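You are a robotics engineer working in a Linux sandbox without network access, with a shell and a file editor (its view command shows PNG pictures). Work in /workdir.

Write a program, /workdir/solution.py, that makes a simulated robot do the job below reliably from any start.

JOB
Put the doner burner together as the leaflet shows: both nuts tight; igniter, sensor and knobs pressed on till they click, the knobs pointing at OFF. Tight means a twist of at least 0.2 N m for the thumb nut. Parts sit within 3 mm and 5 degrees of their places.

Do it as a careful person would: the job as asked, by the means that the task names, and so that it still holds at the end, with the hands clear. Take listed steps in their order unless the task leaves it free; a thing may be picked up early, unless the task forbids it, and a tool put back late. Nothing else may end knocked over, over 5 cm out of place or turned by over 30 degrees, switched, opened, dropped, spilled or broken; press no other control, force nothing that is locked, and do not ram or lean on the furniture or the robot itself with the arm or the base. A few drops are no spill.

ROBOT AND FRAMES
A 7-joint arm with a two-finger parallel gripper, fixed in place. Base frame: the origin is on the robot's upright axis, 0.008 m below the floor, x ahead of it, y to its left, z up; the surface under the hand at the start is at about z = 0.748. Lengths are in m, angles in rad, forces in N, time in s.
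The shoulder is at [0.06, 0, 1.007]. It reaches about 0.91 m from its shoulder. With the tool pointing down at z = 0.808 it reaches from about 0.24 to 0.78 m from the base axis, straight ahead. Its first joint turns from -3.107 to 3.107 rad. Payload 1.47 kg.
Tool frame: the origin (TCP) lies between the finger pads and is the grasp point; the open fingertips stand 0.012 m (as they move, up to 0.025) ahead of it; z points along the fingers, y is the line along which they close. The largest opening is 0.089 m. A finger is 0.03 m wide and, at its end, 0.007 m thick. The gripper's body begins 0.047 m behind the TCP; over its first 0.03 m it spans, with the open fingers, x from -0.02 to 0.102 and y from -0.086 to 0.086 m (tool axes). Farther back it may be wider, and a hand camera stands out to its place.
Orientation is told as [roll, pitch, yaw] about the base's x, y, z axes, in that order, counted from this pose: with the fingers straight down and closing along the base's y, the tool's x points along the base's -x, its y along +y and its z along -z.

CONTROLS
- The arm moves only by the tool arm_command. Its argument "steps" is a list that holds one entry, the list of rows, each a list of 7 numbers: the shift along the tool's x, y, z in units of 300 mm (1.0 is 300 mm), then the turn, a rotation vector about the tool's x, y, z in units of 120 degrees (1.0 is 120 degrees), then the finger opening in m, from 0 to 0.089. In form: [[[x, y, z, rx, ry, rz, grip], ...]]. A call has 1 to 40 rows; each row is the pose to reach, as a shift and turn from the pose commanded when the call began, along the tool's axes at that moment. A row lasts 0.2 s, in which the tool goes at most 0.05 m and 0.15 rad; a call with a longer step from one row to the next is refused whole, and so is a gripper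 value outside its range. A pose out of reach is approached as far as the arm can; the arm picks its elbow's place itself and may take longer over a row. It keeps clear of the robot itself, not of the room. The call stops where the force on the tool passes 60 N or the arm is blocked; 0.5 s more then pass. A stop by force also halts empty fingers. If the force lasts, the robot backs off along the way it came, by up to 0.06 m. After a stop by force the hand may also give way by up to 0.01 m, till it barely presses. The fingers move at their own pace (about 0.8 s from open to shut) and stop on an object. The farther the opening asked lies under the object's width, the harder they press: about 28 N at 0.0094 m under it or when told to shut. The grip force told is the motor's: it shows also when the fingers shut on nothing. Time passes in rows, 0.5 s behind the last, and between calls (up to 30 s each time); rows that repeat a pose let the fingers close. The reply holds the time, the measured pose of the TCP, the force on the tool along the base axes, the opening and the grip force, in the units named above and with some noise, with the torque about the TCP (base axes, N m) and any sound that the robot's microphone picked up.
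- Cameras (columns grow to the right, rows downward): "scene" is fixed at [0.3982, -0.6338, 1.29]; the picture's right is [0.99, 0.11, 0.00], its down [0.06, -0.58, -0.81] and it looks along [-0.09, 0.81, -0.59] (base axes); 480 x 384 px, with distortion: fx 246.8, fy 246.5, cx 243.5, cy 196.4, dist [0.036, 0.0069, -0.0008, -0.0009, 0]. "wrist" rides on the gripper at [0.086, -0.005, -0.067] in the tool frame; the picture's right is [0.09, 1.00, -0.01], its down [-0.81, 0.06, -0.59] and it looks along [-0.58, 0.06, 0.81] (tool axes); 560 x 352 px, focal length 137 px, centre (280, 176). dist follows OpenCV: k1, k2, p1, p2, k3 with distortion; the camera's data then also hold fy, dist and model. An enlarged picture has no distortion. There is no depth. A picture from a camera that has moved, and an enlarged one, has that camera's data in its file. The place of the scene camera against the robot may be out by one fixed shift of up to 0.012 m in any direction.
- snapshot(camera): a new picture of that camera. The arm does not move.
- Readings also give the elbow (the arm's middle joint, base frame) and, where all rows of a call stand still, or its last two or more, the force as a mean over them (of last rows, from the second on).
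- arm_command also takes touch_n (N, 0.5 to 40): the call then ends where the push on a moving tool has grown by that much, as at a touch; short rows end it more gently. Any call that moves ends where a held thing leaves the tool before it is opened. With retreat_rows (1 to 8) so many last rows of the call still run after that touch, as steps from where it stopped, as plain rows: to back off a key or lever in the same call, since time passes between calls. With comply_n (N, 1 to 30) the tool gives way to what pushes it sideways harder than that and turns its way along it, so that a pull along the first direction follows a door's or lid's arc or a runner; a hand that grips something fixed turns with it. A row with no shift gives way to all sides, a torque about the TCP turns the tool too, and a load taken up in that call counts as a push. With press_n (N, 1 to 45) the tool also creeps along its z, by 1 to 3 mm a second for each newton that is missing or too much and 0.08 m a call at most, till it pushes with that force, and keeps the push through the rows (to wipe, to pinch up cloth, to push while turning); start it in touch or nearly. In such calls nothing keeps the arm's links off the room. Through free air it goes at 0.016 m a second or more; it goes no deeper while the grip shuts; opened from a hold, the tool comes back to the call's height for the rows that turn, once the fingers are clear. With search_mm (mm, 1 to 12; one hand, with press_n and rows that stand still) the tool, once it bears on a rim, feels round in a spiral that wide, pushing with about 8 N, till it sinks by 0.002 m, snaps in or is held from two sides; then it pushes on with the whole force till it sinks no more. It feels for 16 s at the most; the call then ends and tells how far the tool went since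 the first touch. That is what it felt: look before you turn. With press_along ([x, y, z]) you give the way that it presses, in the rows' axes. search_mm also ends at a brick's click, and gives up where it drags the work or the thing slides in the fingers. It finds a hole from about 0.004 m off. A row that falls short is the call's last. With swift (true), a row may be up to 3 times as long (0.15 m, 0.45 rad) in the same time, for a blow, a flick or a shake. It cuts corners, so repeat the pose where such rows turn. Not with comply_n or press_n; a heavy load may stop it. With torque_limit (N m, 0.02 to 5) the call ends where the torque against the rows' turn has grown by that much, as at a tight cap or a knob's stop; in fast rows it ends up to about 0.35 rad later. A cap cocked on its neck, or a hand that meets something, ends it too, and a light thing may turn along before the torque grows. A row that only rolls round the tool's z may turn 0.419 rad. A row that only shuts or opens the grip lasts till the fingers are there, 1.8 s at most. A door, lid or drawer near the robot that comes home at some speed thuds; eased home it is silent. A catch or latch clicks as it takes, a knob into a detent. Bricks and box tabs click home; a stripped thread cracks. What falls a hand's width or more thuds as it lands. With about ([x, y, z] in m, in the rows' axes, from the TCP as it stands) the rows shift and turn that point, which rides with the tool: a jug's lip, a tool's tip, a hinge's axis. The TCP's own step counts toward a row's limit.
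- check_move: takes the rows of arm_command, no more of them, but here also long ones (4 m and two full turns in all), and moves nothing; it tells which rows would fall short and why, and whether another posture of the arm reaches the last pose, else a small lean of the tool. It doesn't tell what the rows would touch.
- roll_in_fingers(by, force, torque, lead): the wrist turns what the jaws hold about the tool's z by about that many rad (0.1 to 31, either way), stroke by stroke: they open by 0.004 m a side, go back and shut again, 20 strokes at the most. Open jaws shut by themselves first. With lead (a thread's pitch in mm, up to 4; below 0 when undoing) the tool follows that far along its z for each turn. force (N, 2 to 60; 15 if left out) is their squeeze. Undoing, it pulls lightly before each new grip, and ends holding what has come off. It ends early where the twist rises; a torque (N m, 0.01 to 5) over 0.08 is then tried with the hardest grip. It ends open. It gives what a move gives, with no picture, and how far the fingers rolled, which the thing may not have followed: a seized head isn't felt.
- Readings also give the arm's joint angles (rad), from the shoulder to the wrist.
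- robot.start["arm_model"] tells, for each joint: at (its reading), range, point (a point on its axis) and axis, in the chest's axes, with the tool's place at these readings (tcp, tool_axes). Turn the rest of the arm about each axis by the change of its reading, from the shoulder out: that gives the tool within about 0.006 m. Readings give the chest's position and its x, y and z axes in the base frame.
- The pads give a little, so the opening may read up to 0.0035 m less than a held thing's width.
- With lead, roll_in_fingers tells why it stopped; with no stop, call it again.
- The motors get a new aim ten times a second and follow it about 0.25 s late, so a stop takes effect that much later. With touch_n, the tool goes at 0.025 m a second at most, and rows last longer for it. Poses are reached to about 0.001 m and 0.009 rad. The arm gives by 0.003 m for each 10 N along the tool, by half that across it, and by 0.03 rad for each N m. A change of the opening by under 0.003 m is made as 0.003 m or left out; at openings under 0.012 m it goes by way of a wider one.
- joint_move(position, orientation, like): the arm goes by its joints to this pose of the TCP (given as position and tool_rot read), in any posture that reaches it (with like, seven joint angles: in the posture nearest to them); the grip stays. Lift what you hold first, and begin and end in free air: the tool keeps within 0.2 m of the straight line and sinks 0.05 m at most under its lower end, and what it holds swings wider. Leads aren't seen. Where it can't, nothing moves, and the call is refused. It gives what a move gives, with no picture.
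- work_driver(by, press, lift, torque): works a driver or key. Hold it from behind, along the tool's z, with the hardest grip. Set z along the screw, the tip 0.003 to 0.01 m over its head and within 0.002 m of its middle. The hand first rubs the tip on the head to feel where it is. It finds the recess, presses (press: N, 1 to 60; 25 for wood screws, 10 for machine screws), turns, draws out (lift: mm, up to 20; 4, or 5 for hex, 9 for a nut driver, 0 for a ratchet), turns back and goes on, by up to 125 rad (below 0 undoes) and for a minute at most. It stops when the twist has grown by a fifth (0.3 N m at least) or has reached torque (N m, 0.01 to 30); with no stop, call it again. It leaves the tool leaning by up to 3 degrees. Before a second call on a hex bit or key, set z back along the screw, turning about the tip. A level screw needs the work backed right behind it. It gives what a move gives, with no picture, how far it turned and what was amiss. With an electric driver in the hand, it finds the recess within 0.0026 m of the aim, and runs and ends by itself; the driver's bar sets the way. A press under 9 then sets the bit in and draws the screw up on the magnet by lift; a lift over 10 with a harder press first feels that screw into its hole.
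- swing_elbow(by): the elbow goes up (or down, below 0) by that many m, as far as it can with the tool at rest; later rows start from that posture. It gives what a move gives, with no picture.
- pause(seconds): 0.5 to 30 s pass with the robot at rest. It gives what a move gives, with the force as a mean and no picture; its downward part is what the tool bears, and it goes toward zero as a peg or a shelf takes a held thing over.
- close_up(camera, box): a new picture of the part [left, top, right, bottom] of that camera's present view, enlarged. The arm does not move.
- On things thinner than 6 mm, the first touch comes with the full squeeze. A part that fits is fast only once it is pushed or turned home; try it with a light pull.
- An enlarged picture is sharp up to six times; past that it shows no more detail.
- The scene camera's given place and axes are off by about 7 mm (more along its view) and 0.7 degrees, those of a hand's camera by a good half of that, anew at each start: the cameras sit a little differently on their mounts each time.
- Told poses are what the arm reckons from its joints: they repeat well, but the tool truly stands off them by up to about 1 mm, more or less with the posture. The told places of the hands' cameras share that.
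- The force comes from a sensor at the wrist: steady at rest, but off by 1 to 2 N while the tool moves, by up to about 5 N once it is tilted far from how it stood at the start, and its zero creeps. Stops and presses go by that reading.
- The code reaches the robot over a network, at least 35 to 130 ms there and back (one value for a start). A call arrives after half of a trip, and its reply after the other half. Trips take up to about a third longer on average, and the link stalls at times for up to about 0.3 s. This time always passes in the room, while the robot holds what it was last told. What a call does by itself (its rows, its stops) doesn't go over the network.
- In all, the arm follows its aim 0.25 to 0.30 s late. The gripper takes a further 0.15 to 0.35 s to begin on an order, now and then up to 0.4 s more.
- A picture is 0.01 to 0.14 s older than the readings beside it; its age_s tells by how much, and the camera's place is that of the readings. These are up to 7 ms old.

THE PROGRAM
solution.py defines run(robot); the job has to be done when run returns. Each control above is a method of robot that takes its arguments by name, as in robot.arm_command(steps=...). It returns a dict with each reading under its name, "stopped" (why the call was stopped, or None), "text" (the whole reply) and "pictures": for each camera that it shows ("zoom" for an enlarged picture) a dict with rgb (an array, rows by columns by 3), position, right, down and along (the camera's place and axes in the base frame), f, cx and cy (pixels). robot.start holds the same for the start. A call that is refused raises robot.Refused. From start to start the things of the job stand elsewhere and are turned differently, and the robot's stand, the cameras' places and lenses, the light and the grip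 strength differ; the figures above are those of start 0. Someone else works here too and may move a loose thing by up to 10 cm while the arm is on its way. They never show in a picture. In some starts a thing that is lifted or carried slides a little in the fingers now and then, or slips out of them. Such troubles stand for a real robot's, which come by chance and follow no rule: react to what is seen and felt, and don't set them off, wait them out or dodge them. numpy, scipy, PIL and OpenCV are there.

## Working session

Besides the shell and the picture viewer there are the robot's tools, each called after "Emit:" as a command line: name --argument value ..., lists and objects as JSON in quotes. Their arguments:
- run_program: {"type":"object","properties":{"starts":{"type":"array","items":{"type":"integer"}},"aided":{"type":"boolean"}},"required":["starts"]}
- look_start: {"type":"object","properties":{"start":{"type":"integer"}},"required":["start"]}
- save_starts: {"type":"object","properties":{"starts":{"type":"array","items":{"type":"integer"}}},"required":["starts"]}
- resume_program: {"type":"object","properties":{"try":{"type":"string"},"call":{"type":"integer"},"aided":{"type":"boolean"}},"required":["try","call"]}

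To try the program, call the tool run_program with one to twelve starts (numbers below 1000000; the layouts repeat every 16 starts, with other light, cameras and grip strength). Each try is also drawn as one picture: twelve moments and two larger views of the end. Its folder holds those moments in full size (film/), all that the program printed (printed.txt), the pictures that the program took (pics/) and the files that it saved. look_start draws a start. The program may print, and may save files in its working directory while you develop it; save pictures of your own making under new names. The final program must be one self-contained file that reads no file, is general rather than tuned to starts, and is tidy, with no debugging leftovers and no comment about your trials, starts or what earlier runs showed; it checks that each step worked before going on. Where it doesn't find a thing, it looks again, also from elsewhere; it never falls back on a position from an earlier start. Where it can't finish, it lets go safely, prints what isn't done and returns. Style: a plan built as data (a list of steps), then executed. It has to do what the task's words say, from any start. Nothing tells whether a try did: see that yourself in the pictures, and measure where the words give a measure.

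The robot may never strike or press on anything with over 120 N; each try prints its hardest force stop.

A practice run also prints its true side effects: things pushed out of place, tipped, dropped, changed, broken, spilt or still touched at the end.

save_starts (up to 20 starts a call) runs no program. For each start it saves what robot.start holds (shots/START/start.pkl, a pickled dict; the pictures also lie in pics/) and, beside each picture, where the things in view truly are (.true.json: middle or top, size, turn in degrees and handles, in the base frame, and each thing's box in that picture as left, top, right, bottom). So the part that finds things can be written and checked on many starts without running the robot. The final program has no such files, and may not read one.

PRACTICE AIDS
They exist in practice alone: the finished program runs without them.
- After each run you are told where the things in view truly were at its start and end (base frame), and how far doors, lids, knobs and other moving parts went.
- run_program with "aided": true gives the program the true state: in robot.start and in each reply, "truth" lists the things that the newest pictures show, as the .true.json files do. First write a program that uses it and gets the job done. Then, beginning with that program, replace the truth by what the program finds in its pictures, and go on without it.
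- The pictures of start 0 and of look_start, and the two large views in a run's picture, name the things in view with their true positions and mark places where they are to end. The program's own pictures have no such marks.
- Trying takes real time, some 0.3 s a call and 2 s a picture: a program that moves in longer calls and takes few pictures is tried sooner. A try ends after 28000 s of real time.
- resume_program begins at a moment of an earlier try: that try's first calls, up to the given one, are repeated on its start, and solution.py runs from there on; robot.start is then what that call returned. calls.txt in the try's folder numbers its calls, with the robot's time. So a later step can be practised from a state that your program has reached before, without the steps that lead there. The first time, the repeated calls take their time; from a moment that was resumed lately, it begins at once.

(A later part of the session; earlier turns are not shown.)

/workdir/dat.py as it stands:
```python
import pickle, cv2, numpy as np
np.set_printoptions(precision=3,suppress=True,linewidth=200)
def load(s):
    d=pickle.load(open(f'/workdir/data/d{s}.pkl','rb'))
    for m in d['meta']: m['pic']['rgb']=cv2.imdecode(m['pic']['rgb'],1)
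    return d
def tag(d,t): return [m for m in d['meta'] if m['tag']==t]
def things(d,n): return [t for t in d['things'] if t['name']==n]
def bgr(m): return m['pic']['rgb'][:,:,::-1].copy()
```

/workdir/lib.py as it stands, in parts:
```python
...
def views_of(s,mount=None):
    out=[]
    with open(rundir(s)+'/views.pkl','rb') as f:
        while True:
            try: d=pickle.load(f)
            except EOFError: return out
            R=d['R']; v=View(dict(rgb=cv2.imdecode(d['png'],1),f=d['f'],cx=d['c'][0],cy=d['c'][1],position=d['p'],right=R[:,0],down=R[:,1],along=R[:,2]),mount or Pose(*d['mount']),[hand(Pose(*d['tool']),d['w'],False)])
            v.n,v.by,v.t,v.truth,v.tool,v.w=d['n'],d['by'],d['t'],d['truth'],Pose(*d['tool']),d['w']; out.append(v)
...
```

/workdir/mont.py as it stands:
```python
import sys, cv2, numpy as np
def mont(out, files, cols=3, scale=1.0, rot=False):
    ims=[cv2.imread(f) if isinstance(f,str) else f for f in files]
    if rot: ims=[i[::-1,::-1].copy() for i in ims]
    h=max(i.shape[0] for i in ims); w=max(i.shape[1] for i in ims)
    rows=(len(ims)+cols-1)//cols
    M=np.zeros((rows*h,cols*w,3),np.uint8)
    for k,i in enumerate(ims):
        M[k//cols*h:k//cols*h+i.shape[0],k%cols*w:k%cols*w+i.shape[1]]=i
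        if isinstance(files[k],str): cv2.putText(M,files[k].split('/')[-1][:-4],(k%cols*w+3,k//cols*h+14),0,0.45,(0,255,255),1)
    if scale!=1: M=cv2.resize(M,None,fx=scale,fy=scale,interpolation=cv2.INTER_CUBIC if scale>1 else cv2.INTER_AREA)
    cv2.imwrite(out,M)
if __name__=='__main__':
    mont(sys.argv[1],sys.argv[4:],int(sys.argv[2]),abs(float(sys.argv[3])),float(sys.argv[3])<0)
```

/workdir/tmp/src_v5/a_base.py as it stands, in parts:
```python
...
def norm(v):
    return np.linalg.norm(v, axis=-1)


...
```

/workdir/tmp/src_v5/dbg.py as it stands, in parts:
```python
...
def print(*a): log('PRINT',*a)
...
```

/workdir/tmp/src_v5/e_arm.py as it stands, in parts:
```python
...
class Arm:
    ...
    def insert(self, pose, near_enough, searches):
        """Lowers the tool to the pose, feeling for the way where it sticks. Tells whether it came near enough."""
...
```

Emit:
run_program --starts '[64,65,66,67,68,69]' --aided true

```text
start 64: the program ran to its end; ended at 1890 s after 1103 calls; force stops 0; side effects: none; picture: runs/025_start64/film.png
truly, at the start (base frame, m): burner case middle [0.644, 0.073, 0.79], turned -98.0 degrees; burner tile middle [0.332, 0.197, 0.754], turned 71.0 degrees; burner tile middle [0.359, 0.438, 0.754], turned -8.0 degrees; burner tile middle [0.586, 0.398, 0.754], turned -162.0 degrees; burner tile middle [0.519, 0.446, 0.754], turned 31.0 degrees; burner guard middle [0.483, 0.131, 0.766], turned -83.0 degrees; spacer middle [0.496, -0.077, 0.758], turned -118.0 degrees; spacer middle [0.779, 0.026, 0.758], turned 4.0 degrees; thumb nut middle [0.748, -0.321, 0.754], turned 58.0 degrees; gas knob middle [0.54, -0.276, 0.769], turned -105.0 degrees; spark igniter middle [0.623, -0.317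, 0.779], turned -154.0 degrees; thumb nut middle [0.405, -0.324, 0.754], turned -178.0 degrees; gas knob middle [0.576, -0.343, 0.769], turned -19.0 degrees; flame sensor middle [0.641, -0.277, 0.779], turned -18.0 degrees; guard rest middle [0.467, 0.154, 0.755], turned -66.0 degrees; parts board middle [0.585, -0.248, 0.758], turned -71.0 degrees
truly, at the end (base frame, m): burner case middle [0.643, 0.073, 0.79], turned -98.0 degrees; burner tile middle [0.691, 0.179, 0.796], turned -98.0 degrees; burner tile middle [0.681, 0.112, 0.796], turned 82.0 degrees; burner tile middle [0.62, 0.167, 0.796], turned -119.0 degrees; burner tile middle [0.674, 0.047, 0.796], turned 82.0 degrees; burner guard middle [0.534, 0.093, 0.801], turned -47.0 degrees; spacer middle [0.698, 0.233, 0.8], turned -38.0 degrees; spacer middle [0.657, -0.073, 0.8], turned -173.0 degrees; thumb nut middle [0.657, -0.073, 0.831], turned 131.0 degrees; gas knob middle [0.627, -0.294, 0.769], turned -105.0 degrees; spark igniter middle [0.644, 0.151, 0.815], turned 120.0 degrees; thumb nut middle [0.698, 0.232, 0.831], turned 134.0 degrees; gas knob middle [0.595, -0.029, 0.808], turned -97.0 degrees; flame sensor middle [0.626, 0.019, 0.815], turned -132.0 degrees; guard rest middle [0.445, 0.134, 0.755], turned -53.0 degrees; parts board middle [0.585, -0.248, 0.758], turned -70.0 degrees

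start 65: the program ran to its end; ended at 1409 s after 770 calls; force stops 0; side effects: none; picture: runs/025_start65/film.png
truly, at the start (base frame, m): burner case middle [0.653, 0.353, 0.779], turned -88.0 degrees; burner tile middle [0.37, 0.539, 0.743], turned 109.0 degrees; burner tile middle [0.25, 0.558, 0.743], turned -46.0 degrees; burner tile middle [0.461, 0.592, 0.743], turned -130.0 degrees; burner tile middle [0.284, 0.317, 0.743], turned 132.0 degrees; burner guard middle [0.498, 0.238, 0.755], turned -85.0 degrees; spacer middle [0.449, 0.097, 0.747], turned 6.0 degrees; spacer middle [0.428, 0.137, 0.747], turned -36.0 degrees; thumb nut middle [0.495, -0.123, 0.743], turned 59.0 degrees; gas knob middle [0.581, -0.068, 0.757], turned -107.0 degrees; spark igniter middle [0.678, -0.118, 0.768], turned -22.0 degrees; thumb nut middle [0.751, 0.019, 0.743], turned -85.0 degrees; gas knob middle [0.737, -0.086, 0.75], turned -21.0 degrees; flame sensor middle [0.658, -0.076, 0.768], turned -64.0 degrees; parts board middle [0.614, -0.089, 0.747], turned -59.0 degrees
truly, at the end (base frame, m): burner case middle [0.653, 0.353, 0.779], turned -88.0 degrees; burner tile middle [0.69, 0.267, 0.784], turned 92.0 degrees; burner tile middle [0.683, 0.398, 0.784], turned -88.0 degrees; burner tile middle [0.68, 0.463, 0.784], turned -88.0 degrees; burner tile middle [0.687, 0.333, 0.784], turned 93.0 degrees; burner guard middle [0.685, 0.365, 0.802], turned -88.0 degrees; thumb nut middle [0.511, 0.166, 0.744], turned 108.0 degrees; gas knob middle [0.614, 0.48, 0.796], turned -88.0 degrees; spark igniter middle [0.654, 0.23, 0.784], turned 2.0 degrees; thumb nut middle [0.679, 0.517, 0.821], turned -35.0 degrees; gas knob middle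 [0.624, 0.245, 0.796], turned -87.0 degrees; flame sensor middle [0.646, 0.298, 0.803], turned -78.0 degrees; guard rest middle [0.462, 0.23, 0.744], turned -64.0 degrees; burner leaflet middle [0.92, 0.239, 0.88], turned -73.0 degrees

start 66: the program ran to its end; ended at 1248 s after 776 calls; force stops 0; side effects: st guard rest on the floor; picture: runs/025_start66/film.png
truly, at the start (base frame, m): burner case middle [0.676, -0.073, 0.786], turned -114.0 degrees; burner tile middle [0.802, 0.209, 0.745], turned -75.0 degrees; burner tile middle [0.682, 0.259, 0.745], turned 68.0 degrees; burner tile middle [0.454, 0.054, 0.745], turned 118.0 degrees; burner tile middle [0.408, 0.22, 0.745], turned 1.0 degrees; burner guard middle [0.52, 0.03, 0.756], turned 66.0 degrees; spacer middle [0.494, -0.58, 0.75], turned 85.0 degrees; spacer middle [0.417, -0.151, 0.75], turned -106.0 degrees; thumb nut middle [0.485, -0.456, 0.754], turned 28.0 degrees; gas knob middle [0.429, -0.359, 0.761], turned 130.0 degrees; spark igniter middle [0.538, -0.398, 0.773], turned 173.0 degrees; thumb nut middle [0.63, -0.338, 0.745], turned 138.0 degrees; gas knob middle [0.272, -0.366, 0.753], turned -113.0 degrees; flame sensor middle [0.53, -0.459, 0.773], turned -173.0 degrees; parts board middle [0.507, -0.371, 0.75], turned -108.0 degrees
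truly, at the end (base frame, m): burner case middle [0.676, -0.073, 0.786], turned -114.0 degrees; burner tile middle [0.762, 0.026, 0.792], turned 66.0 degrees; burner tile middle [0.669, -0.178, 0.792], turned 66.0 degrees; burner tile middle [0.7, -0.11, 0.792], turned -114.0 degrees; burner tile middle [0.731, -0.043, 0.792], turned 66.0 degrees; burner guard middle [0.716, -0.078, 0.812], turned 66.0 degrees; spacer middle [0.787, 0.081, 0.796], turned 67.0 degrees; thumb nut middle [0.644, -0.234, 0.832], turned 145.0 degrees; gas knob middle [0.702, 0.076, 0.805], turned -115.0 degrees; spark igniter middle [0.703, 0.011, 0.813], turned -163.0 degrees; thumb nut middle [0.787, 0.08, 0.832], turned 20.0 degrees; gas knob middle [0.592, -0.167, 0.805], turned -114.0 degrees; flame sensor middle [0.61, -0.35, 0.744], turned -179.0 degrees; parts board middle [0.507, -0.372, 0.75], turned -108.0 degrees; burner leaflet middle [0.907, -0.13, 0.879], turned -107.0 degrees

start 67: the program ran to its end; ended at 1693 s after 941 calls; force stops 0; side effects: none; picture: runs/025_start67/film.png
truly, at the start (base frame, m): burner case middle [0.673, -0.03, 0.794], turned -86.0 degrees; burner tile middle [0.684, 0.238, 0.755], turned 22.0 degrees; burner tile middle [0.324, 0.369, 0.755], turned 171.0 degrees; burner tile middle [0.426, 0.393, 0.755], turned -137.0 degrees; burner tile middle [0.514, 0.265, 0.755], turned -121.0 degrees; burner guard middle [0.413, -0.043, 0.766], turned 107.0 degrees; spacer middle [0.354, -0.281, 0.76], turned -52.0 degrees; spacer middle [0.591, -0.316, 0.768], turned -127.0 degrees; gas knob middle [0.466, -0.349, 0.767], turned 177.0 degrees; thumb nut middle [0.479, -0.249, 0.756], turned -1.0 degrees; gas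 knob middle [0.589, -0.424, 0.771], turned -57.0 degrees; parts board middle [0.571, -0.385, 0.76], turned -76.0 degrees; guard rest middle [0.435, -0.028, 0.756], turned -68.0 degrees
truly, at the end (base frame, m): burner case middle [0.673, -0.03, 0.794], turned -86.0 degrees; burner tile middle [0.684, 0.238, 0.755], turned 22.0 degrees; burner tile middle [0.704, 0.02, 0.799], turned 93.0 degrees; burner tile middle [0.715, -0.121, 0.799], turned 94.0 degrees; burner tile middle [0.699, 0.09, 0.799], turned -86.0 degrees; burner guard middle [0.707, -0.015, 0.819], turned 94.0 degrees; spacer middle [0.72, -0.178, 0.804], turned -109.0 degrees; thumb nut middle [0.719, -0.178, 0.837], turned 169.0 degrees; gas knob middle [0.307, -0.157, 0.763], turned 126.0 degrees; spark igniter middle [0.656, 0.051, 0.819], turned 111.0 degrees; thumb nut middle [0.479, -0.249, 0.756], turned -1.0 degrees; gas knob middle [0.626, 0.104, 0.812], turned -85.0 degrees; flame sensor middle [0.667, -0.089, 0.82], turned 20.0 degrees; burner leaflet middle [0.87, -0.003, 0.878], turned -88.0 degrees; guard rest middle [0.438, -0.028, 0.756], turned -68.0 degrees

start 68: the program ran to its end; ended at 1237 s after 766 calls; force stops 0; side effects: none; picture: runs/025_start68/film.png
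truly, at the start (base frame, m): burner case middle [0.678, 0.143, 0.788], turned -88.0 degrees; burner tile middle [0.71, 0.514, 0.75], turned -97.0 degrees; burner tile middle [0.426, 0.462, 0.75], turned -149.0 degrees; burner tile middle [0.568, 0.521, 0.75], turned -44.0 degrees; burner tile middle [0.345, 0.214, 0.75], turned -25.0 degrees; burner guard middle [0.498, 0.119, 0.759], turned 105.0 degrees; spacer middle [0.441, 0.007, 0.754], turned -97.0 degrees; spacer middle [0.367, -0.063, 0.754], turned -54.0 degrees; thumb nut middle [0.724, -0.133, 0.758], turned -93.0 degrees; gas knob middle [0.64, -0.244, 0.765], turned -57.0 degrees; spark igniter middle [0.64, -0.31, 0.777], turned -4.0 degrees; thumb nut middle [0.43, -0.144, 0.75], turned 124.0 degrees; gas knob middle [0.556, -0.414, 0.757], turned -156.0 degrees; flame sensor middle [0.689, -0.231, 0.777], turned 18.0 degrees; guard rest middle [0.521, 0.13, 0.75], turned -77.0 degrees
truly, at the end (base frame, m): burner case middle [0.677, 0.144, 0.788], turned -88.0 degrees; burner tile middle [0.714, 0.123, 0.794], turned -88.0 degrees; burner tile middle [0.71, 0.194, 0.794], turned -87.0 degrees; burner tile middle [0.529, 0.284, 0.75], turned 12.0 degrees; burner tile middle [0.708, 0.264, 0.794], turned 92.0 degrees; burner guard middle [0.713, 0.158, 0.814], turned 92.0 degrees; spacer middle [0.719, -0.006, 0.798], turned -19.0 degrees; thumb nut middle [0.718, -0.005, 0.833], turned -35.0 degrees; gas knob middle [0.635, 0.281, 0.807], turned -88.0 degrees; spark igniter middle [0.664, 0.227, 0.814], turned -126.0 degrees; thumb nut middle [0.705, 0.321, 0.833], turned 5.0 degrees; gas knob middle [0.645, 0.029, 0.807], turned -88.0 degrees; flame sensor middle [0.669, 0.086, 0.814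], turned 31.0 degrees; burner leaflet middle [0.944, 0.074, 0.886], turned -90.0 degrees; guard rest middle [0.437, 0.135, 0.75], turned -70.0 degrees; parts board middle [0.641, -0.208, 0.754], turned -101.0 degrees

start 69: the program ran to its end; ended at 1141 s after 775 calls; force stops 0; side effects: none; picture: runs/025_start69/film.png
truly, at the start (base frame, m): burner case middle [0.63, -0.271, 0.786], turned -106.0 degrees; burner tile middle [0.742, 0.105, 0.748], turned 71.0 degrees; burner tile middle [0.41, -0.015, 0.748], turned -47.0 degrees; burner tile middle [0.708, 0.006, 0.748], turned -10.0 degrees; burner tile middle [0.511, -0.026, 0.748], turned -50.0 degrees; burner guard middle [0.453, -0.285, 0.759], turned 54.0 degrees; spacer middle [0.492, -0.518, 0.76], turned 146.0 degrees; spacer middle [0.426, -0.727, 0.753], turned -8.0 degrees; thumb nut middle [0.612, -0.51, 0.749], turned 66.0 degrees; gas knob middle [0.279, -0.405, 0.756], turned -144.0 degrees; spark igniter middle [0.472, -0.615, 0.774], turned 153.0 degrees; thumb nut middle [0.431, -0.489, 0.757], turned -10.0 degrees; gas knob middle [0.304, -0.657, 0.756], turned 108.0 degrees; flame sensor middle [0.482, -0.665, 0.774], turned -102.0 degrees; guard rest middle [0.443, -0.277, 0.749], turned -106.0 degrees
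truly, at the end (base frame, m): burner case middle [0.63, -0.271, 0.786], turned -106.0 degrees; burner tile middle [0.695, -0.171, 0.791], turned 74.0 degrees; burner tile middle [0.675, -0.237, 0.791], turned -107.0 degrees; burner tile middle [0.638, -0.366, 0.791], turned -106.0 degrees; burner tile middle [0.656, -0.302, 0.791], turned -106.0 degrees; burner guard middle [0.666, -0.268, 0.81], turned 74.0 degrees; spacer middle [0.709, -0.118, 0.795], turned 168.0 degrees; thumb nut middle [0.71, -0.118, 0.829], turned -49.0 degrees; gas knob middle [0.566, -0.366, 0.803], turned -106.0 degrees; spark igniter middle [0.643, -0.192, 0.81], turned -161.0 degrees; thumb nut middle [0.622, -0.42, 0.829], turned -30.0 degrees; gas knob middle [0.634, -0.133, 0.803], turned -106.0 degrees; flame sensor middle [0.605, -0.322, 0.81], turned -60.0 degrees; guard rest middle [0.399, -0.28, 0.749], turned -87.0 degrees; burner leaflet middle [0.879, -0.374, 0.868], turned -117.0 degrees; parts board middle [0.455, -0.593, 0.753], turned -108.0 degrees
```

```bash
cd /workdir; ./sm 025 | cut -c1-130
```

```text
== /workdir/runs/025_start64 32 steps
PRINT DROP tile 1 [0.43   0.1918 0.8925] h145
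PRINT tile 1: dropped
PRINT DROP tile 4 [0.641  0.1087 0.891 ] h144
PRINT tile 4: dropped
PRINT tile 4: the fingers did not get hold of the tile
PRINT tile 4: the fingers did not get hold of the tile
PRINT tile 4: the fingers did not get hold of the tile
PRINT tile 4: the tile is no longer where it was
PRINT tile 4: the fingers did not get hold of the tile
PRINT FAILED tile 4 tile 4 failed time and again
PRINT DROP igniter [ 0.6279 -0.217   0.9034] h156
PRINT igniter: dropped
PRINT DROP sensor [ 0.6345 -0.112   0.9035] h156
PRINT sensor: dropped
  SETDOWN sensor
PRINT DROP spacer 1 [ 0.4961 -0.0766  0.8932] h146
PRINT spacer 1: dropped
PRINT DROP spacer 2 [ 0.7017 -0.0364  0.8949] h147
PRINT spacer 2: dropped
  SETDOWN spacer
PRINT DROP guard [0.6459 0.0874 0.8851] h138
PRINT guard: dropped
PRINT FAILED guard no guard was found
PRINT DROP nut 1 [ 0.4372 -0.2624  0.8915] h144
PRINT nut 1: dropped
  SETDOWN nut
PRINT DROP nut 2 [ 0.6934 -0.1665  0.8917] h144
PRINT nut 2: dropped
PRINT DROP knob 1 [ 0.5754 -0.3445  0.8797] h132
PRINT knob 1: dropped
PRINT knob 1: the knob does not go in
  SETDOWN knob
PRINT knob 1: the knob does not go in
  SETDOWN knob
PRINT knob 1: the knob does not go in
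  SETDOWN knob
PRINT knob 1: the knob does not go in
  SETDOWN knob
PRINT knob 1: the knob does not go in
  SETDOWN knob
PRINT FAILED knob 1 knob 1 failed time and again
PRINT DROP knob 2 [0.5859 0.0044 0.9013] h154
PRINT knob 2: dropped
  SETDOWN knob

== /workdir/runs/025_start65 33 steps
PRINT DROP tile 1 [0.6255 0.4865 0.8833] h147
PRINT tile 1: dropped
PRINT DROP tile 4 [0.37   0.539  0.8562] h119
PRINT tile 4: dropped
PRINT DROP igniter [0.6569 0.2237 0.8929] h156
PRINT igniter: dropped
PRINT igniter: the fingers find no way to the igniter
PRINT igniter: the fingers find no way to the igniter
PRINT igniter: the fingers find no way to the igniter
PRINT igniter: the fingers find no way to the igniter
PRINT igniter: the fingers find no way to the igniter
PRINT FAILED igniter igniter failed time and again
PRINT DROP sensor [0.6538 0.0583 0.8916] h155
PRINT sensor: dropped
PRINT DROP spacer 1 [0.448  0.0958 0.8864] h150
PRINT spacer 1: dropped
PRINT DROP spacer 2 [0.5287 0.1712 0.8828] h146
PRINT spacer 2: dropped
PRINT DROP guard [0.6052 0.3089 0.8755] h139
PRINT guard: dropped
PRINT DROP nut 1 [0.5889 0.1982 0.8843] h148
PRINT nut 1: dropped
PRINT nut 1: the fingers find no way to the nut
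PRINT nut 2: the fingers find no way to the nut
PRINT nut 2: the fingers find no way to the nut
PRINT nut 2: the fingers find no way to the nut
PRINT nut 2: the fingers find no way to the nut
PRINT nut 2: the fingers find no way to the nut
PRINT nut 2: the fingers find no way to the nut
PRINT FAILED nut 2 nut 2 failed time and again
PRINT DROP knob 1 [0.6271 0.1775 0.8913] h155
PRINT knob 1: dropped
  SETDOWN knob
  SETDOWN knob
PRINT DROP knob 2 [0.7057 0.0045 0.8894] h153
PRINT knob 2: dropped
  SETDOWN knob
  SETDOWN knob

== /workdir/runs/025_start66 30 steps
  SETDOWN tile
PRINT DROP tile 1 [0.5409 0.2844 0.8815] h144
PRINT tile 1: dropped
PRINT tile 3: the arm was stopped (stopped in row 3: the held thing left the tool; the commanded pose is now the measured one)
PRINT DROP tile 4 [0.6812 0.2259 0.8817] h144
PRINT tile 4: dropped
PRINT DROP igniter [ 0.5384 -0.399   0.8957] h158
PRINT igniter: dropped
PRINT sensor: row 1 steps farther than a row can; nothing moved
PRINT sensor: the fingers find no way to the sensor
PRINT sensor: the fingers find no way to the sensor
PRINT sensor: the fingers find no way to the sensor
PRINT sensor: the fingers find no way to the sensor
PRINT sensor: the fingers find no way to the sensor
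PRINT FAILED sensor sensor failed time and again
PRINT DROP spacer 1 [ 0.5794 -0.3923  0.8865] h149
PRINT spacer 1: dropped
PRINT DROP spacer 2 [ 0.6029 -0.2185  0.8857] h148
PRINT spacer 2: dropped
PRINT DROP guard [ 0.6301 -0.0291  0.8758] h138
PRINT guard: dropped
PRINT DROP nut 1 [ 0.65   -0.304   0.8842] h146
PRINT nut 1: dropped
  SETDOWN nut
PRINT nut 2: the fingers did not get hold of the nut
PRINT DROP nut 2 [ 0.6008 -0.2766  0.8808] h143
PRINT nut 2: dropped
PRINT DROP knob 1 [0.6827 0.0472 0.8939] h156
PRINT knob 1: dropped
PRINT DROP knob 2 [ 0.4475 -0.2574  0.8932] h155
PRINT knob 2: dropped
  SETDOWN knob

== /workdir/runs/025_start67 44 steps
PRINT DROP tile 1 [0.607  0.1768 0.8916] h143
PRINT tile 1: dropped
PRINT tile 3: the arm was stopped (stopped in row 17: the held thing left the tool; the commanded pose is now the measured one)
PRINT tile 3: the fingers met something on their way to the tile
PRINT tile 3: the fingers met something on their way to the tile
PRINT tile 3: the fingers met something on their way to the tile
PRINT tile 3: the fingers met something on their way to the tile
PRINT tile 3: the fingers met something on their way to the tile
PRINT FAILED tile 3 tile 3 failed time and again
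PRINT tile 4: the fingers find no way to the tile
PRINT DROP tile 4 [ 0.6999 -0.1017  0.8918] h144
PRINT tile 4: dropped
  SETDOWN tile
PRINT DROP igniter [ 0.6126 -0.378   0.8619] h114
PRINT igniter: dropped
PRINT DROP sensor [ 0.6512 -0.283   0.9062] h158
PRINT sensor: dropped
PRINT sensor: the sensor did not click
PRINT sensor: the sensor did not click
PRINT sensor: the sensor did not click
PRINT sensor: the sensor did not click
PRINT sensor: the sensor did not click
PRINT FAILED sensor sensor failed time and again
PRINT spacer 1: the fingers did not get hold of the spacer
PRINT DROP spacer 1 [0.6307 0.0662 0.8937] h145
PRINT spacer 1: dropped
PRINT DROP spacer 2 [ 0.6941 -0.1982  0.8957] h147
PRINT spacer 2: dropped
PRINT DROP guard [ 0.4768 -0.0372  0.8873] h139
PRINT guard: dropped
PRINT DROP nut 1 [ 0.6946 -0.0888  0.8955] h147
PRINT nut 1: dropped
PRINT nut 1: the arm was stopped (stopped in row 6: the held thing left the tool; the commanded pose is now the measured one)
PRINT nut 1: the fingers find no way to the nut
PRINT nut 1: the fingers find no way to the nut
PRINT nut 1: the fingers find no way to the nut
PRINT nut 1: the fingers find no way to the nut
PRINT FAILED nut 1 nut 1 failed time and again
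PRINT nut 2: the fingers find no way to the nut
PRINT DROP nut 2 [ 0.7015 -0.0553  0.8926] h144
PRINT nut 2: dropped
PRINT DROP knob 1 [ 0.6148 -0.0618  0.9005] h152
PRINT knob 1: dropped
  SETDOWN knob
PRINT DROP knob 2 [ 0.606  -0.1894  0.9032] h155
PRINT knob 2: dropped
PRINT knob 2: the fingers find no way to the knob
PRINT knob 2: the fingers find no way to the knob
PRINT knob 2: the fingers find no way to the knob
PRINT knob 2: the fingers find no way to the knob
PRINT knob 2: the fingers find no way to the knob
PRINT FAILED knob 2 knob 2 failed time and again

== /workdir/runs/025_start68 30 steps
PRINT DROP tile 1 [0.4417 0.2271 0.8852] h143
PRINT tile 1: dropped
  SETDOWN tile
  SETDOWN tile
PRINT DROP tile 4 [0.5252 0.2899 0.8852] h143
PRINT tile 4: dropped
PRINT tile 4: the fingers find no way to the tile
PRINT tile 4: the fingers find no way to the tile
PRINT tile 4: the fingers find no way to the tile
PRINT tile 4: the fingers find no way to the tile
PRINT tile 4: the fingers find no way to the tile
PRINT FAILED tile 4 tile 4 failed time and again
PRINT DROP igniter [ 0.6472 -0.1424  0.8991] h157
PRINT igniter: dropped
PRINT DROP sensor [ 0.6881 -0.231   0.8977] h156
PRINT sensor: dropped
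PRINT DROP spacer 1 [0.4411 0.0071 0.8895] h148
PRINT spacer 1: dropped
PRINT DROP spacer 2 [ 0.5271 -0.0369  0.888 ] h146
PRINT spacer 2: dropped
PRINT spacer 2: the fingers find no way to the spacer
PRINT DROP guard [0.6508 0.1473 0.8797] h138
PRINT guard: dropped
PRINT DROP nut 1 [0.5261 0.0018 0.8871] h145
PRINT nut 1: dropped
PRINT nut 1: the nut does not sit in its place
  SETDOWN nut
  SETDOWN nut
PRINT DROP nut 2 [ 0.7219 -0.0373  0.8836] h142
PRINT nut 2: dropped
PRINT DROP knob 1 [0.6369 0.0188 0.8966] h155
PRINT knob 1: dropped
PRINT DROP knob 2 [ 0.5977 -0.2104  0.8957] h154
PRINT knob 2: dropped

== /workdir/runs/025_start69 25 steps
PRINT DROP tile 1 [ 0.7168 -0.0335  0.8852] h143
PRINT tile 1: dropped
PRINT DROP tile 4 [0.7061 0.0067 0.885 ] h143
PRINT tile 4: dropped
PRINT DROP igniter [ 0.4709 -0.6132  0.8573] h116
PRINT igniter: dropped
PRINT DROP sensor [ 0.5821 -0.3837  0.9021] h160
PRINT sensor: dropped
PRINT DROP spacer 1 [ 0.5075 -0.4892  0.8889] h147
PRINT spacer 1: dropped
PRINT DROP spacer 2 [ 0.5679 -0.5005  0.8941] h152
PRINT spacer 2: dropped
  SETDOWN spacer
PRINT DROP guard [ 0.5144 -0.2798  0.8783] h137
PRINT guard: dropped
PRINT DROP nut 1 [ 0.6162 -0.5149  0.8404] h99
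PRINT nut 1: dropped
  SETDOWN nut
  SETDOWN nut
PRINT DROP nut 2 [ 0.4312 -0.49    0.8864] h145
PRINT nut 2: dropped
PRINT DROP knob 1 [ 0.3884 -0.3214  0.8943] h153
PRINT knob 1: dropped
PRINT knob 1: the knob is no longer where it was
  SETDOWN knob
PRINT DROP knob 2 [ 0.4798 -0.3636  0.8958] h154
PRINT knob 2: dropped
  SETDOWN knob
```

```bash
cd /workdir && for s in 64 65 66 67 68; do echo == $s; grep -E "PRINT|RECOG inspect|PICK|SETDOWN" runs/025_start$s/log.txt | cut -c1-210 > tmp/l$s.txt; done; grep -A8 "DROP tile 4" tmp/l64.txt; grep -A8 "DROP guard" tmp/l64.txt;  grep -A5 "DROP igniter" tmp/l65.txt; grep -A6 "DROP nut 1" tmp/l65.txt;  grep -B3 -A4 "row 1 steps" tmp/l66.txt; grep -A5 "tile 3: the arm" tmp/l67.txt; grep -A8 "DROP nut 1" tmp/l67.txt; grep -A8 "DROP knob 2" tmp/l67.txt;  grep -A5 "DROP tile 4" tmp/l68.txt
```

```text
== 64
== 65
== 66
== 67
== 68
PRINT DROP tile 4 [0.641  0.1087 0.891 ] h144
PRINT tile 4: dropped
  RECOG inspect v[65, 66] tile[0.6408 0.1084 0.7953] yaw62 tilt1 -> tile[0.6831 0.1107 0.8065] yaw-98 tilt22 0.75 TRUE d[ -0.1   1.3 -10.5] yaw82 tilt0
  PICK tile[0.6831 0.1107 0.8065] yaw-98 tilt22 lean17 roll1.0 play14
PRINT tile 4: the fingers did not get hold of the tile
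  RECOG inspect v[68, 69] tile[0.6831 0.1107 0.8065] yaw-98 tilt22 -> tile[0.6862 0.1074 0.8061] yaw-98 tilt14 0.74 TRUE d[ -3.2   4.6 -10.1] yaw82 tilt0
  PICK tile[0.6862 0.1074 0.8061] yaw-98 tilt14 lean14 roll-1.2 play14
PRINT tile 4: the fingers did not get hold of the tile
  RECOG inspect v[71, 72] tile[0.6862 0.1074 0.8061] yaw-98 tilt14 -> tile[0.6863 0.107  0.8048] yaw-98 tilt7 0.77 TRUE d[-4.3  5.  -8.8] yaw82 tilt0
PRINT DROP guard [0.6459 0.0874 0.8851] h138
PRINT guard: dropped
  RECOG inspect v[137, 138] guard[0.646  0.0875 0.7941] yaw85 tilt1 -> None None None
  RECOG inspect v[140, 141] guard[0.677  0.0677 0.8109] yaw81 tilt0 -> None None None
  RECOG inspect v[142, 143] guard[0.6207 0.2778 0.7649] yaw17 tilt0 -> None None None
  RECOG inspect v[159, 160] guard[0.6799 0.0834 0.8109] yaw82 tilt0 -> None None None
  RECOG inspect v[161, 162] guard[0.7586 0.1311 0.7649] yaw10 tilt0 -> None None None
  RECOG inspect v[178, 179] guard[0.6793 0.0902 0.8109] yaw81 tilt0 -> None None None
  RECOG inspect v[180, 181] guard[0.7435 0.0563 0.7649] yaw18 tilt0 -> None None None
PRINT DROP igniter [0.6569 0.2237 0.8929] h156
PRINT igniter: dropped
  RECOG inspect v[80, 81] igniter[0.6548 0.2233 0.8011] yaw29 tilt1 -> None None None
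  RECOG inspect v[83, 84] igniter[0.6566 0.2288 0.7835] yaw-0 tilt90 -> igniter[0.6544 0.2301 0.7834] yaw-179 tilt89 0.75 TRUE d[-0.4 -0.1  0.6] yaw2 tilt90
PRINT igniter: the fingers find no way to the igniter
  RECOG inspect v[85, 86] igniter[0.6544 0.2301 0.7834] yaw-179 tilt89 -> igniter[0.6543 0.2302 0.7832] yaw-178 tilt90 0.75 TRUE d[-0.3 -0.2  0.8] yaw2 tilt90
PRINT DROP nut 1 [0.5889 0.1982 0.8843] h148
PRINT nut 1: dropped
  RECOG inspect v[147, 148] nut[0.5848 0.1968 0.7438] yaw31 tilt4 -> nut[0.6134 0.1837 0.7482] yaw-88 tilt70 0.68 TRUE d[-102.4  -17.7   -4.2] yaw108 tilt6
PRINT nut 1: the fingers find no way to the nut
  RECOG inspect v[149, 150] nut[0.7504 0.0188 0.7433] yaw-0 tilt0 -> nut[0.751  0.018  0.7424] yaw-0 tilt1 0.88 TRUE d[0.  1.  0.6] yaw-85 tilt0
  PICK nut[0.751  0.018  0.7424] yaw-0 tilt1 lean24 roll0.0 play14
  RECOG inspect v[157, 158] nut[0.6134 0.1837 0.7482] yaw-88 tilt70 -> nut[0.6141 0.1859 0.748 ] yaw-87 tilt74 0.75 TRUE d[-103.1  -19.9   -4. ] yaw108 tilt6
  PICK igniter[ 0.5385 -0.3986  0.7751] yaw-0 tilt0 lean0 roll0.1 play14
  RECOG inspect v[90, 91] sensor[ 0.5299 -0.4594  0.7741] yaw-0 tilt0 -> sensor[ 0.5299 -0.4594  0.7741] yaw-0 tilt0 0.86 TRUE d[ 0.1  0.4 -1.1] yaw-173 tilt0
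  PICK sensor[ 0.5299 -0.4594  0.7741] yaw-0 tilt0 lean0 roll0.0 play14
PRINT sensor: row 1 steps farther than a row can; nothing moved
  RECOG inspect v[93, 94] sensor[ 0.5853 -0.296   0.7723] yaw17 tilt0 -> sensor[ 0.6086 -0.3415  0.7481] yaw-17 tilt125 0.58 TRUE d[ 1.4 -8.5 -4.1] yaw-179 tilt90
PRINT sensor: the fingers find no way to the sensor
  RECOG inspect v[95, 96] sensor[ 0.6086 -0.3415  0.7481] yaw-17 tilt125 -> sensor[ 0.61   -0.3504  0.7447] yaw-178 tilt90 0.84 TRUE d[-0.   0.4 -0.7] yaw-179 tilt90
PRINT sensor: the fingers find no way to the sensor
PRINT tile 3: the arm was stopped (stopped in row 17: the held thing left the tool; the commanded pose is now the measured one)
  RECOG inspect v[65, 66] tile[ 0.7104 -0.049   0.7985] yaw-85 tilt0 -> tile[ 0.715  -0.0455  0.7985] yaw-85 tilt0 0.73 TRUE d[-58.    5.5   3.5] yaw123 tilt4
  PICK tile[ 0.715  -0.0455  0.7985] yaw-85 tilt0 lean0 roll1.4 play14
PRINT tile 3: the fingers met something on their way to the tile
  RECOG inspect v[68, 69] tile[ 0.715  -0.0455  0.7985] yaw-85 tilt0 -> tile[ 0.7153 -0.0455  0.7985] yaw-85 tilt0 0.73 TRUE d[-58.3   5.5   3.5] yaw123 tilt4
  PICK tile[ 0.7153 -0.0455  0.7985] yaw-85 tilt0 lean0 roll1.4 play14
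PRINT DROP nut 1 [ 0.6946 -0.0888  0.8955] h147
PRINT nut 1: dropped
  RECOG inspect v[184, 185] nut[ 0.6948 -0.0888  0.8291] yaw42 tilt4 -> nut[ 0.696  -0.125   0.8285] yaw70 tilt12 0.85 TRUE d[-0.  -0.   0.5] yaw145 tilt12
  PICK nut[ 0.696  -0.125   0.8285] yaw70 tilt12 lean4 roll-0.4 play14
PRINT nut 1: the arm was stopped (stopped in row 6: the held thing left the tool; the commanded pose is now the measured one)
  RECOG inspect v[187, 188] nut[0.6949 0.0661 0.829 ] yaw77 tilt4 -> nut[0.7079 0.0538 0.8138] yaw-176 tilt72 0.77 TRUE d[-15.9 -47.8  13.2] yaw174 tilt0
PRINT nut 1: the fingers find no way to the nut
  RECOG inspect v[189, 190] nut[0.7079 0.0538 0.8138] yaw-176 tilt72 -> nut[0.7074 0.055  0.8115] yaw-175 tilt66 0.76 TRUE d[-15.4 -49.   15.5] yaw174 tilt0
PRINT nut 1: the fingers find no way to the nut
PRINT DROP knob 2 [ 0.606  -0.1894  0.9032] h155
PRINT knob 2: dropped
  RECOG inspect v[227, 228] knob[ 0.6073 -0.1891  0.7627] yaw-106 tilt3 -> None None None
  RECOG inspect v[230, 231] knob[ 0.7131 -0.0498  0.8135] yaw95 tilt130 -> knob[ 0.715  -0.0272  0.812 ] yaw-27 tilt57 0.66 TRUE d[-89.  131.2   0. ] yaw-85 tilt0
PRINT knob 2: the fingers find no way to the knob
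  RECOG inspect v[232, 233] knob[ 0.715  -0.0272  0.812 ] yaw-27 tilt57 -> knob[ 0.7112 -0.0589  0.8026] yaw-168 tilt96 0.71 TRUE d[-85.2 162.9   9.4] yaw-85 tilt0
PRINT knob 2: the fingers find no way to the knob
  RECOG inspect v[234, 235] knob[ 0.7112 -0.0589  0.8026] yaw-168 tilt96 -> knob[ 0.7134 -0.0732  0.8093] yaw-86 tilt71 0.63 TRUE d[-87.4 177.2   2.7] yaw-85 tilt0
PRINT knob 2: the fingers find no way to the knob
PRINT DROP tile 4 [0.5252 0.2899 0.8852] h143
PRINT tile 4: dropped
  RECOG inspect v[75, 76] tile[0.5257 0.2899 0.748 ] yaw-172 tilt0 -> tile[0.5292 0.2835 0.7492] yaw-167 tilt0 0.88 TRUE d[-0.2  0.5  0.8] yaw13 tilt0
PRINT tile 4: the fingers find no way to the tile
  RECOG inspect v[77, 78] tile[0.5292 0.2835 0.7492] yaw-167 tilt0 -> tile[0.529  0.2838 0.7492] yaw-167 tilt0 0.87 TRUE d[0.  0.2 0.8] yaw13 tilt0
PRINT tile 4: the fingers find no way to the tile
```

View /workdir/runs/025_start66/film.png

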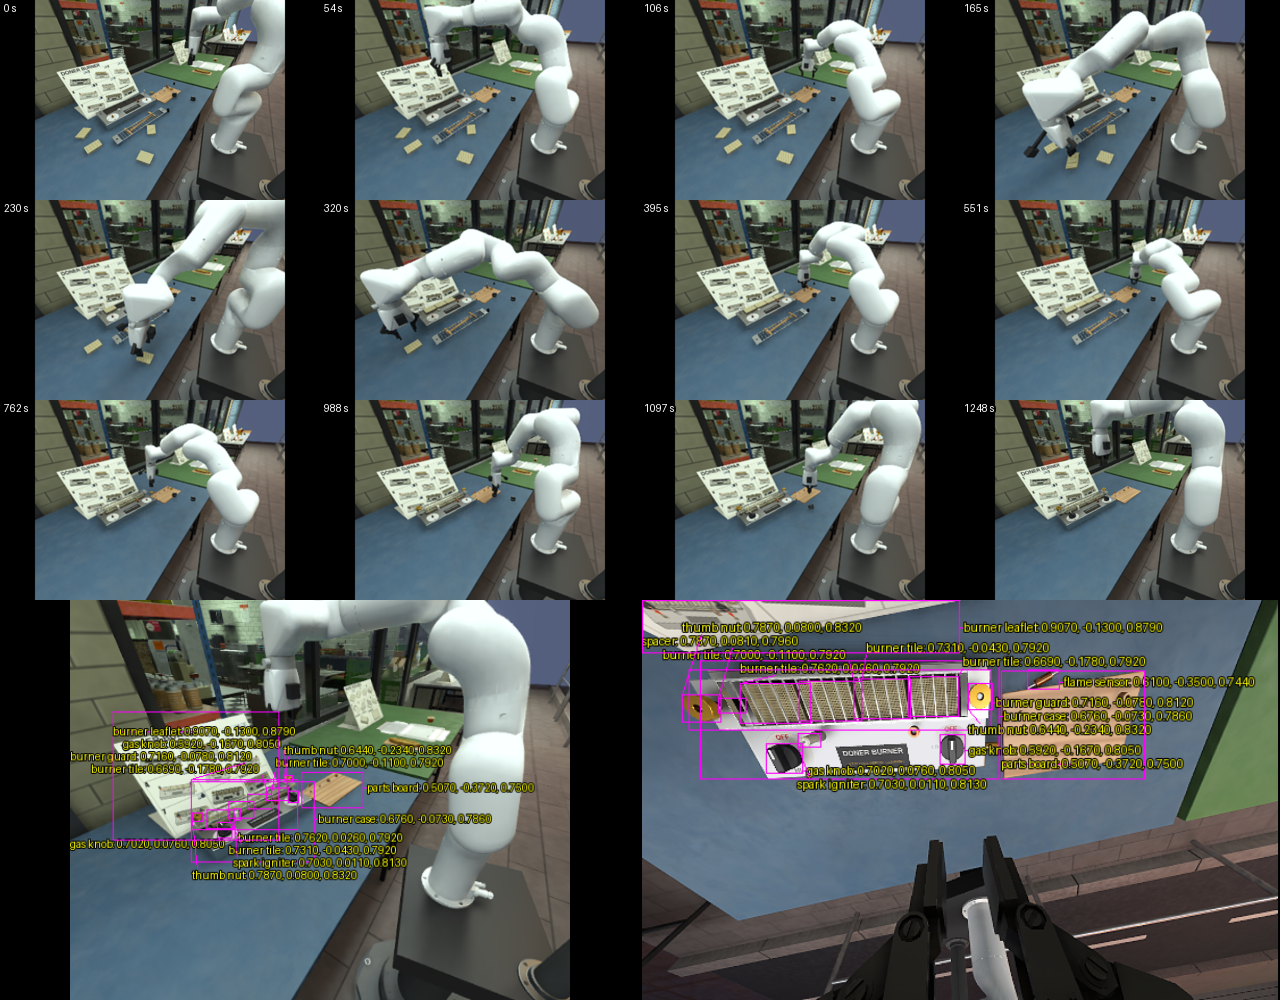

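```bash
cd /workdir && ./ctx 025_start66 "STEP guard" 0 32 1 200 2>/dev/null || cat ctx; python3 - <<'EOF'
import sys; sys.path.insert(0,'/workdir')
from lib import *
for s in (66,68,69,64):
    last=None
    for v in views_of(f'025_start{s}'):
        for t in v.truth or []:
            if t['name']=='guard rest' and (last is None or norm(np.subtract(t['centre'],last))>0.002): last=t['centre']; print(s,v.n,v.by,v.t,t['centre'],t['yaw'],t['tilt'])
EOF
```

```text
STEP guard cpu112
 t675.3 go<fly_over [ 0.4426 -0.0393 0.9075] y2.51 l0.00 q3 -0.11 q7 0.56 F [ 0.5 0.5 -0.5] T [-0.07 0.07 0.02] w25.9 0
 t677.9 go<fly_over [0.5196 0.1273 0.909 ] y2.88 l0.00 q3 0.07 q7 0.53 F [-0.2 -0.4 -0.1] T [ 0.06 -0.03 0.02] w25.9 0
 RECOG inspect v[128, 129] guard[0.5198 0.0297 0.7558] yaw66 tilt0 -> guard[0.5161 0.0336 0.755 ] yaw64 tilt6 0.84 TRUE d[-0.1 0.4 -0. ] yaw64 tilt5
 PICK guard[0.5161 0.0336 0.755 ] yaw64 tilt6 lean6 roll-1.0 play14
 t685.9 go<fly_over [0.5143 0.0345 0.8351] y-2.03 l0.10 q3 0.05 q7 -0.95 F [-0.4 -0.5 -0.4] T [ 0.08 -0.05 0.02] w73.9 0
 match pick v[130] 0.81 guard[0.516 0.0336 0.755 ] yaw64 tilt6 TRUE d[ 0. 0.4 -0. ] yaw64 tilt5
 t687.0 go<settle [0.5143 0.0344 0.7979] y-2.03 l0.10 q3 0.04 q7 -0.93 F [-0.4 -0.4 -0.5] T [ 0.05 -0.06 0.03] w73.9 0
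 t687.9 go<settle [0.5145 0.0341 0.7962] y-2.03 l0.10 q3 0.04 q7 -0.93 F [-0.5 -0.4 -0.6] T [ 0.05 -0.07 0.03] w73.9 0
 t688.7 go<settle [0.5154 0.0349 0.7973] y-2.03 l0.10 q3 0.04 q7 -0.93 F [-0.5 -0.4 -0.2] T [ 0.04 -0.08 0.04] w73.9 0
 t690.5 lower<pick [0.5148 0.0343 0.769 ] y-2.03 l0.10 q3 0.04 q7 -0.91 F [-0.5 -0.3 -0.2] T [ 0.03 -0.06 0.03] w73.9 0
 t692.2 grip<pick [0.5147 0.0342 0.769 ] y-2.02 l0.10 q3 0.04 q7 -0.92 F [-0.4 -0.4 -0.1] T [ 0.02 -0.05 0.05] w59.5 28
 t693.5 go<pick [0.515 0.0346 0.7887] y-2.02 l0.10 q3 0.05 q7 -0.93 F [-0.4 -0.3 -2.9] T [ 0.03 -0.06 0.02] w59.5 28
 t695.4 _put_in<do [0.5732 0.0027 0.8768] y-2.02 l0.07 q3 0.04 q7 -1.07 F [ 0. -0.3 -2.9] T [0.02 0. 0.02] w59.5 28
 t697.0 _put_in<do [ 0.6301 -0.0291 0.8758] y-2.01 l0.04 q3 -0.04 q7 -1.17 F [-0.7 -0.4 -0.2] T [ 0.04 -0.09 0.02] w65.3 0
PRINT DROP guard [ 0.6301 -0.0291 0.8758] h138
 t698.4 grip<_put_in [ 0.6302 -0.0291 0.8759] y-2.01 l0.04 q3 -0.04 q7 -1.17 F [-0.4 -0.3 -0.4] T [ 0.03 -0.03 0.02] w49.3 0 heard: thud, thud
PRINT guard: dropped
 t699.2 rise<free_hand [ 0.6303 -0.0292 0.8769] y-2.01 l0.04 q3 -0.04 q7 -1.17 F [-0.4 -0.3 -0.5] T [ 0.03 -0.05 0.03] w49.3 0
STEP guard cpu116
 t702.5 go<fly_over [ 0.5537 -0.0989 0.9429] y2.54 l0.00 q3 -0.28 q7 0.38 F [-0.6 -0.2 -0.4] T [ 0.01 -0.07 0.02] w49.3 0
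 t704.3 go<fly_over [0.6322 0.0703 0.9428] y2.86 l0.00 q3 -0.11 q7 0.38 F [-0.3 -1.1 0.1] T [ 0.14 -0.05 0.02] w49.3 0
 RECOG inspect v[131, 132] guard[ 0.6307 -0.0294 0.7903] yaw65 tilt2 -> None None None
 t709.7 go<fly_over [ 0.6229 -0.0306 1.061 ] y3.09 l0.00 q3 -0.14 q7 -0.03 F [-0.3 -0.5 -0.5] T [ 0.06 -0.03 0.02] w49.3 0
 t713.9 go<fly_over [ 0.416 -0.0416 0.9081] y2.49 l0.01 q3 -0.15 q7 0.58 F [-0.5 -0.3 -0.4] T [ 0.01 -0.07 0.02] w49.3 0
 t715.7 go<fly_over [0.4936 0.1256 0.9077] y2.90 l0.00 q3 0.04 q7 0.53 F [-0.3 -0.3 -0.4] T [ 0.03 -0.04 0.03] w49.3 0
 RECOG inspect v[134, 135] guard[0.4923 0.0268 0.7558] yaw65 tilt0 -> guard[0.487 0.0346 0.7425] yaw65 tilt0 0.83 
 PICK guard[0.487 0.0346 0.7425] yaw65 tilt0 lean0 roll-1.1 play14
 t722.6 go<fly_over [0.4869 0.0346 0.8303] y-2.00 l0.00 q3 -0.02 q7 -1.06 F [-0.2 -0.4 -0.4] T [ 0.04 -0.03 0.02] w73.9 0
 match pick v[136] 0.82 guard[0.4871 0.0345 0.7425] yaw65 tilt0 
 t724.0 go<settle [0.4867 0.0339 0.7758] y-1.99 l0.00 q3 -0.02 q7 -1.07 F [-0.3 -0.3 -0.3] T [ 0.02 -0.02 0.02] w73.9 0
 t724.9 go<settle [0.4878 0.0341 0.7761] y-2.00 l0.00 q3 -0.02 q7 -1.06 F [-0.2 -0.4 -0.3] T [ 0.05 -0.02 0.02] w73.9 0
 t725.7 go<settle [0.487 0.0351 0.7759] y-2.00 l0.01 q3 -0.02 q7 -1.06 F [-0.3 -0.6 -0.3] T [ 0.06 -0.05 0.03] w73.9 0
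66 1 sweep 9.2 [0.54, 0.02, 0.745] -109.0 0
66 59 two_views 280.6 [0.533, 0.022, 0.745] -110.0 0
66 62 sight_case 300.7 [0.537, 0.023, 0.745] -111.0 0
68 1 sweep 7.7 [0.521, 0.13, 0.75] -77.0 0
68 139 two_views 770.7 [0.437, 0.135, 0.75] -70.0 0
69 2 sweep 10.3 [0.443, -0.277, 0.749] -106.0 0
69 133 two_views 658.4 [0.399, -0.274, 0.749] -88.0 0
69 158 sight_case 812.8 [0.397, -0.28, 0.749] -88.0 0
69 177 two_views 901.1 [0.399, -0.28, 0.749] -87.0 0
64 1 sweep 8.0 [0.467, 0.154, 0.755] -66.0 0
64 41 sight_case 187.8 [0.47, 0.155, 0.755] -67.0 0
64 279 two_views 1727.7 [0.469, 0.157, 0.755] -67.0 0
64 285 sight_held 1784.0 [0.473, 0.15, 0.755] -67.0 0
64 291 two_views 1856.8 [0.454, 0.14, 0.755] -58.0 0
```

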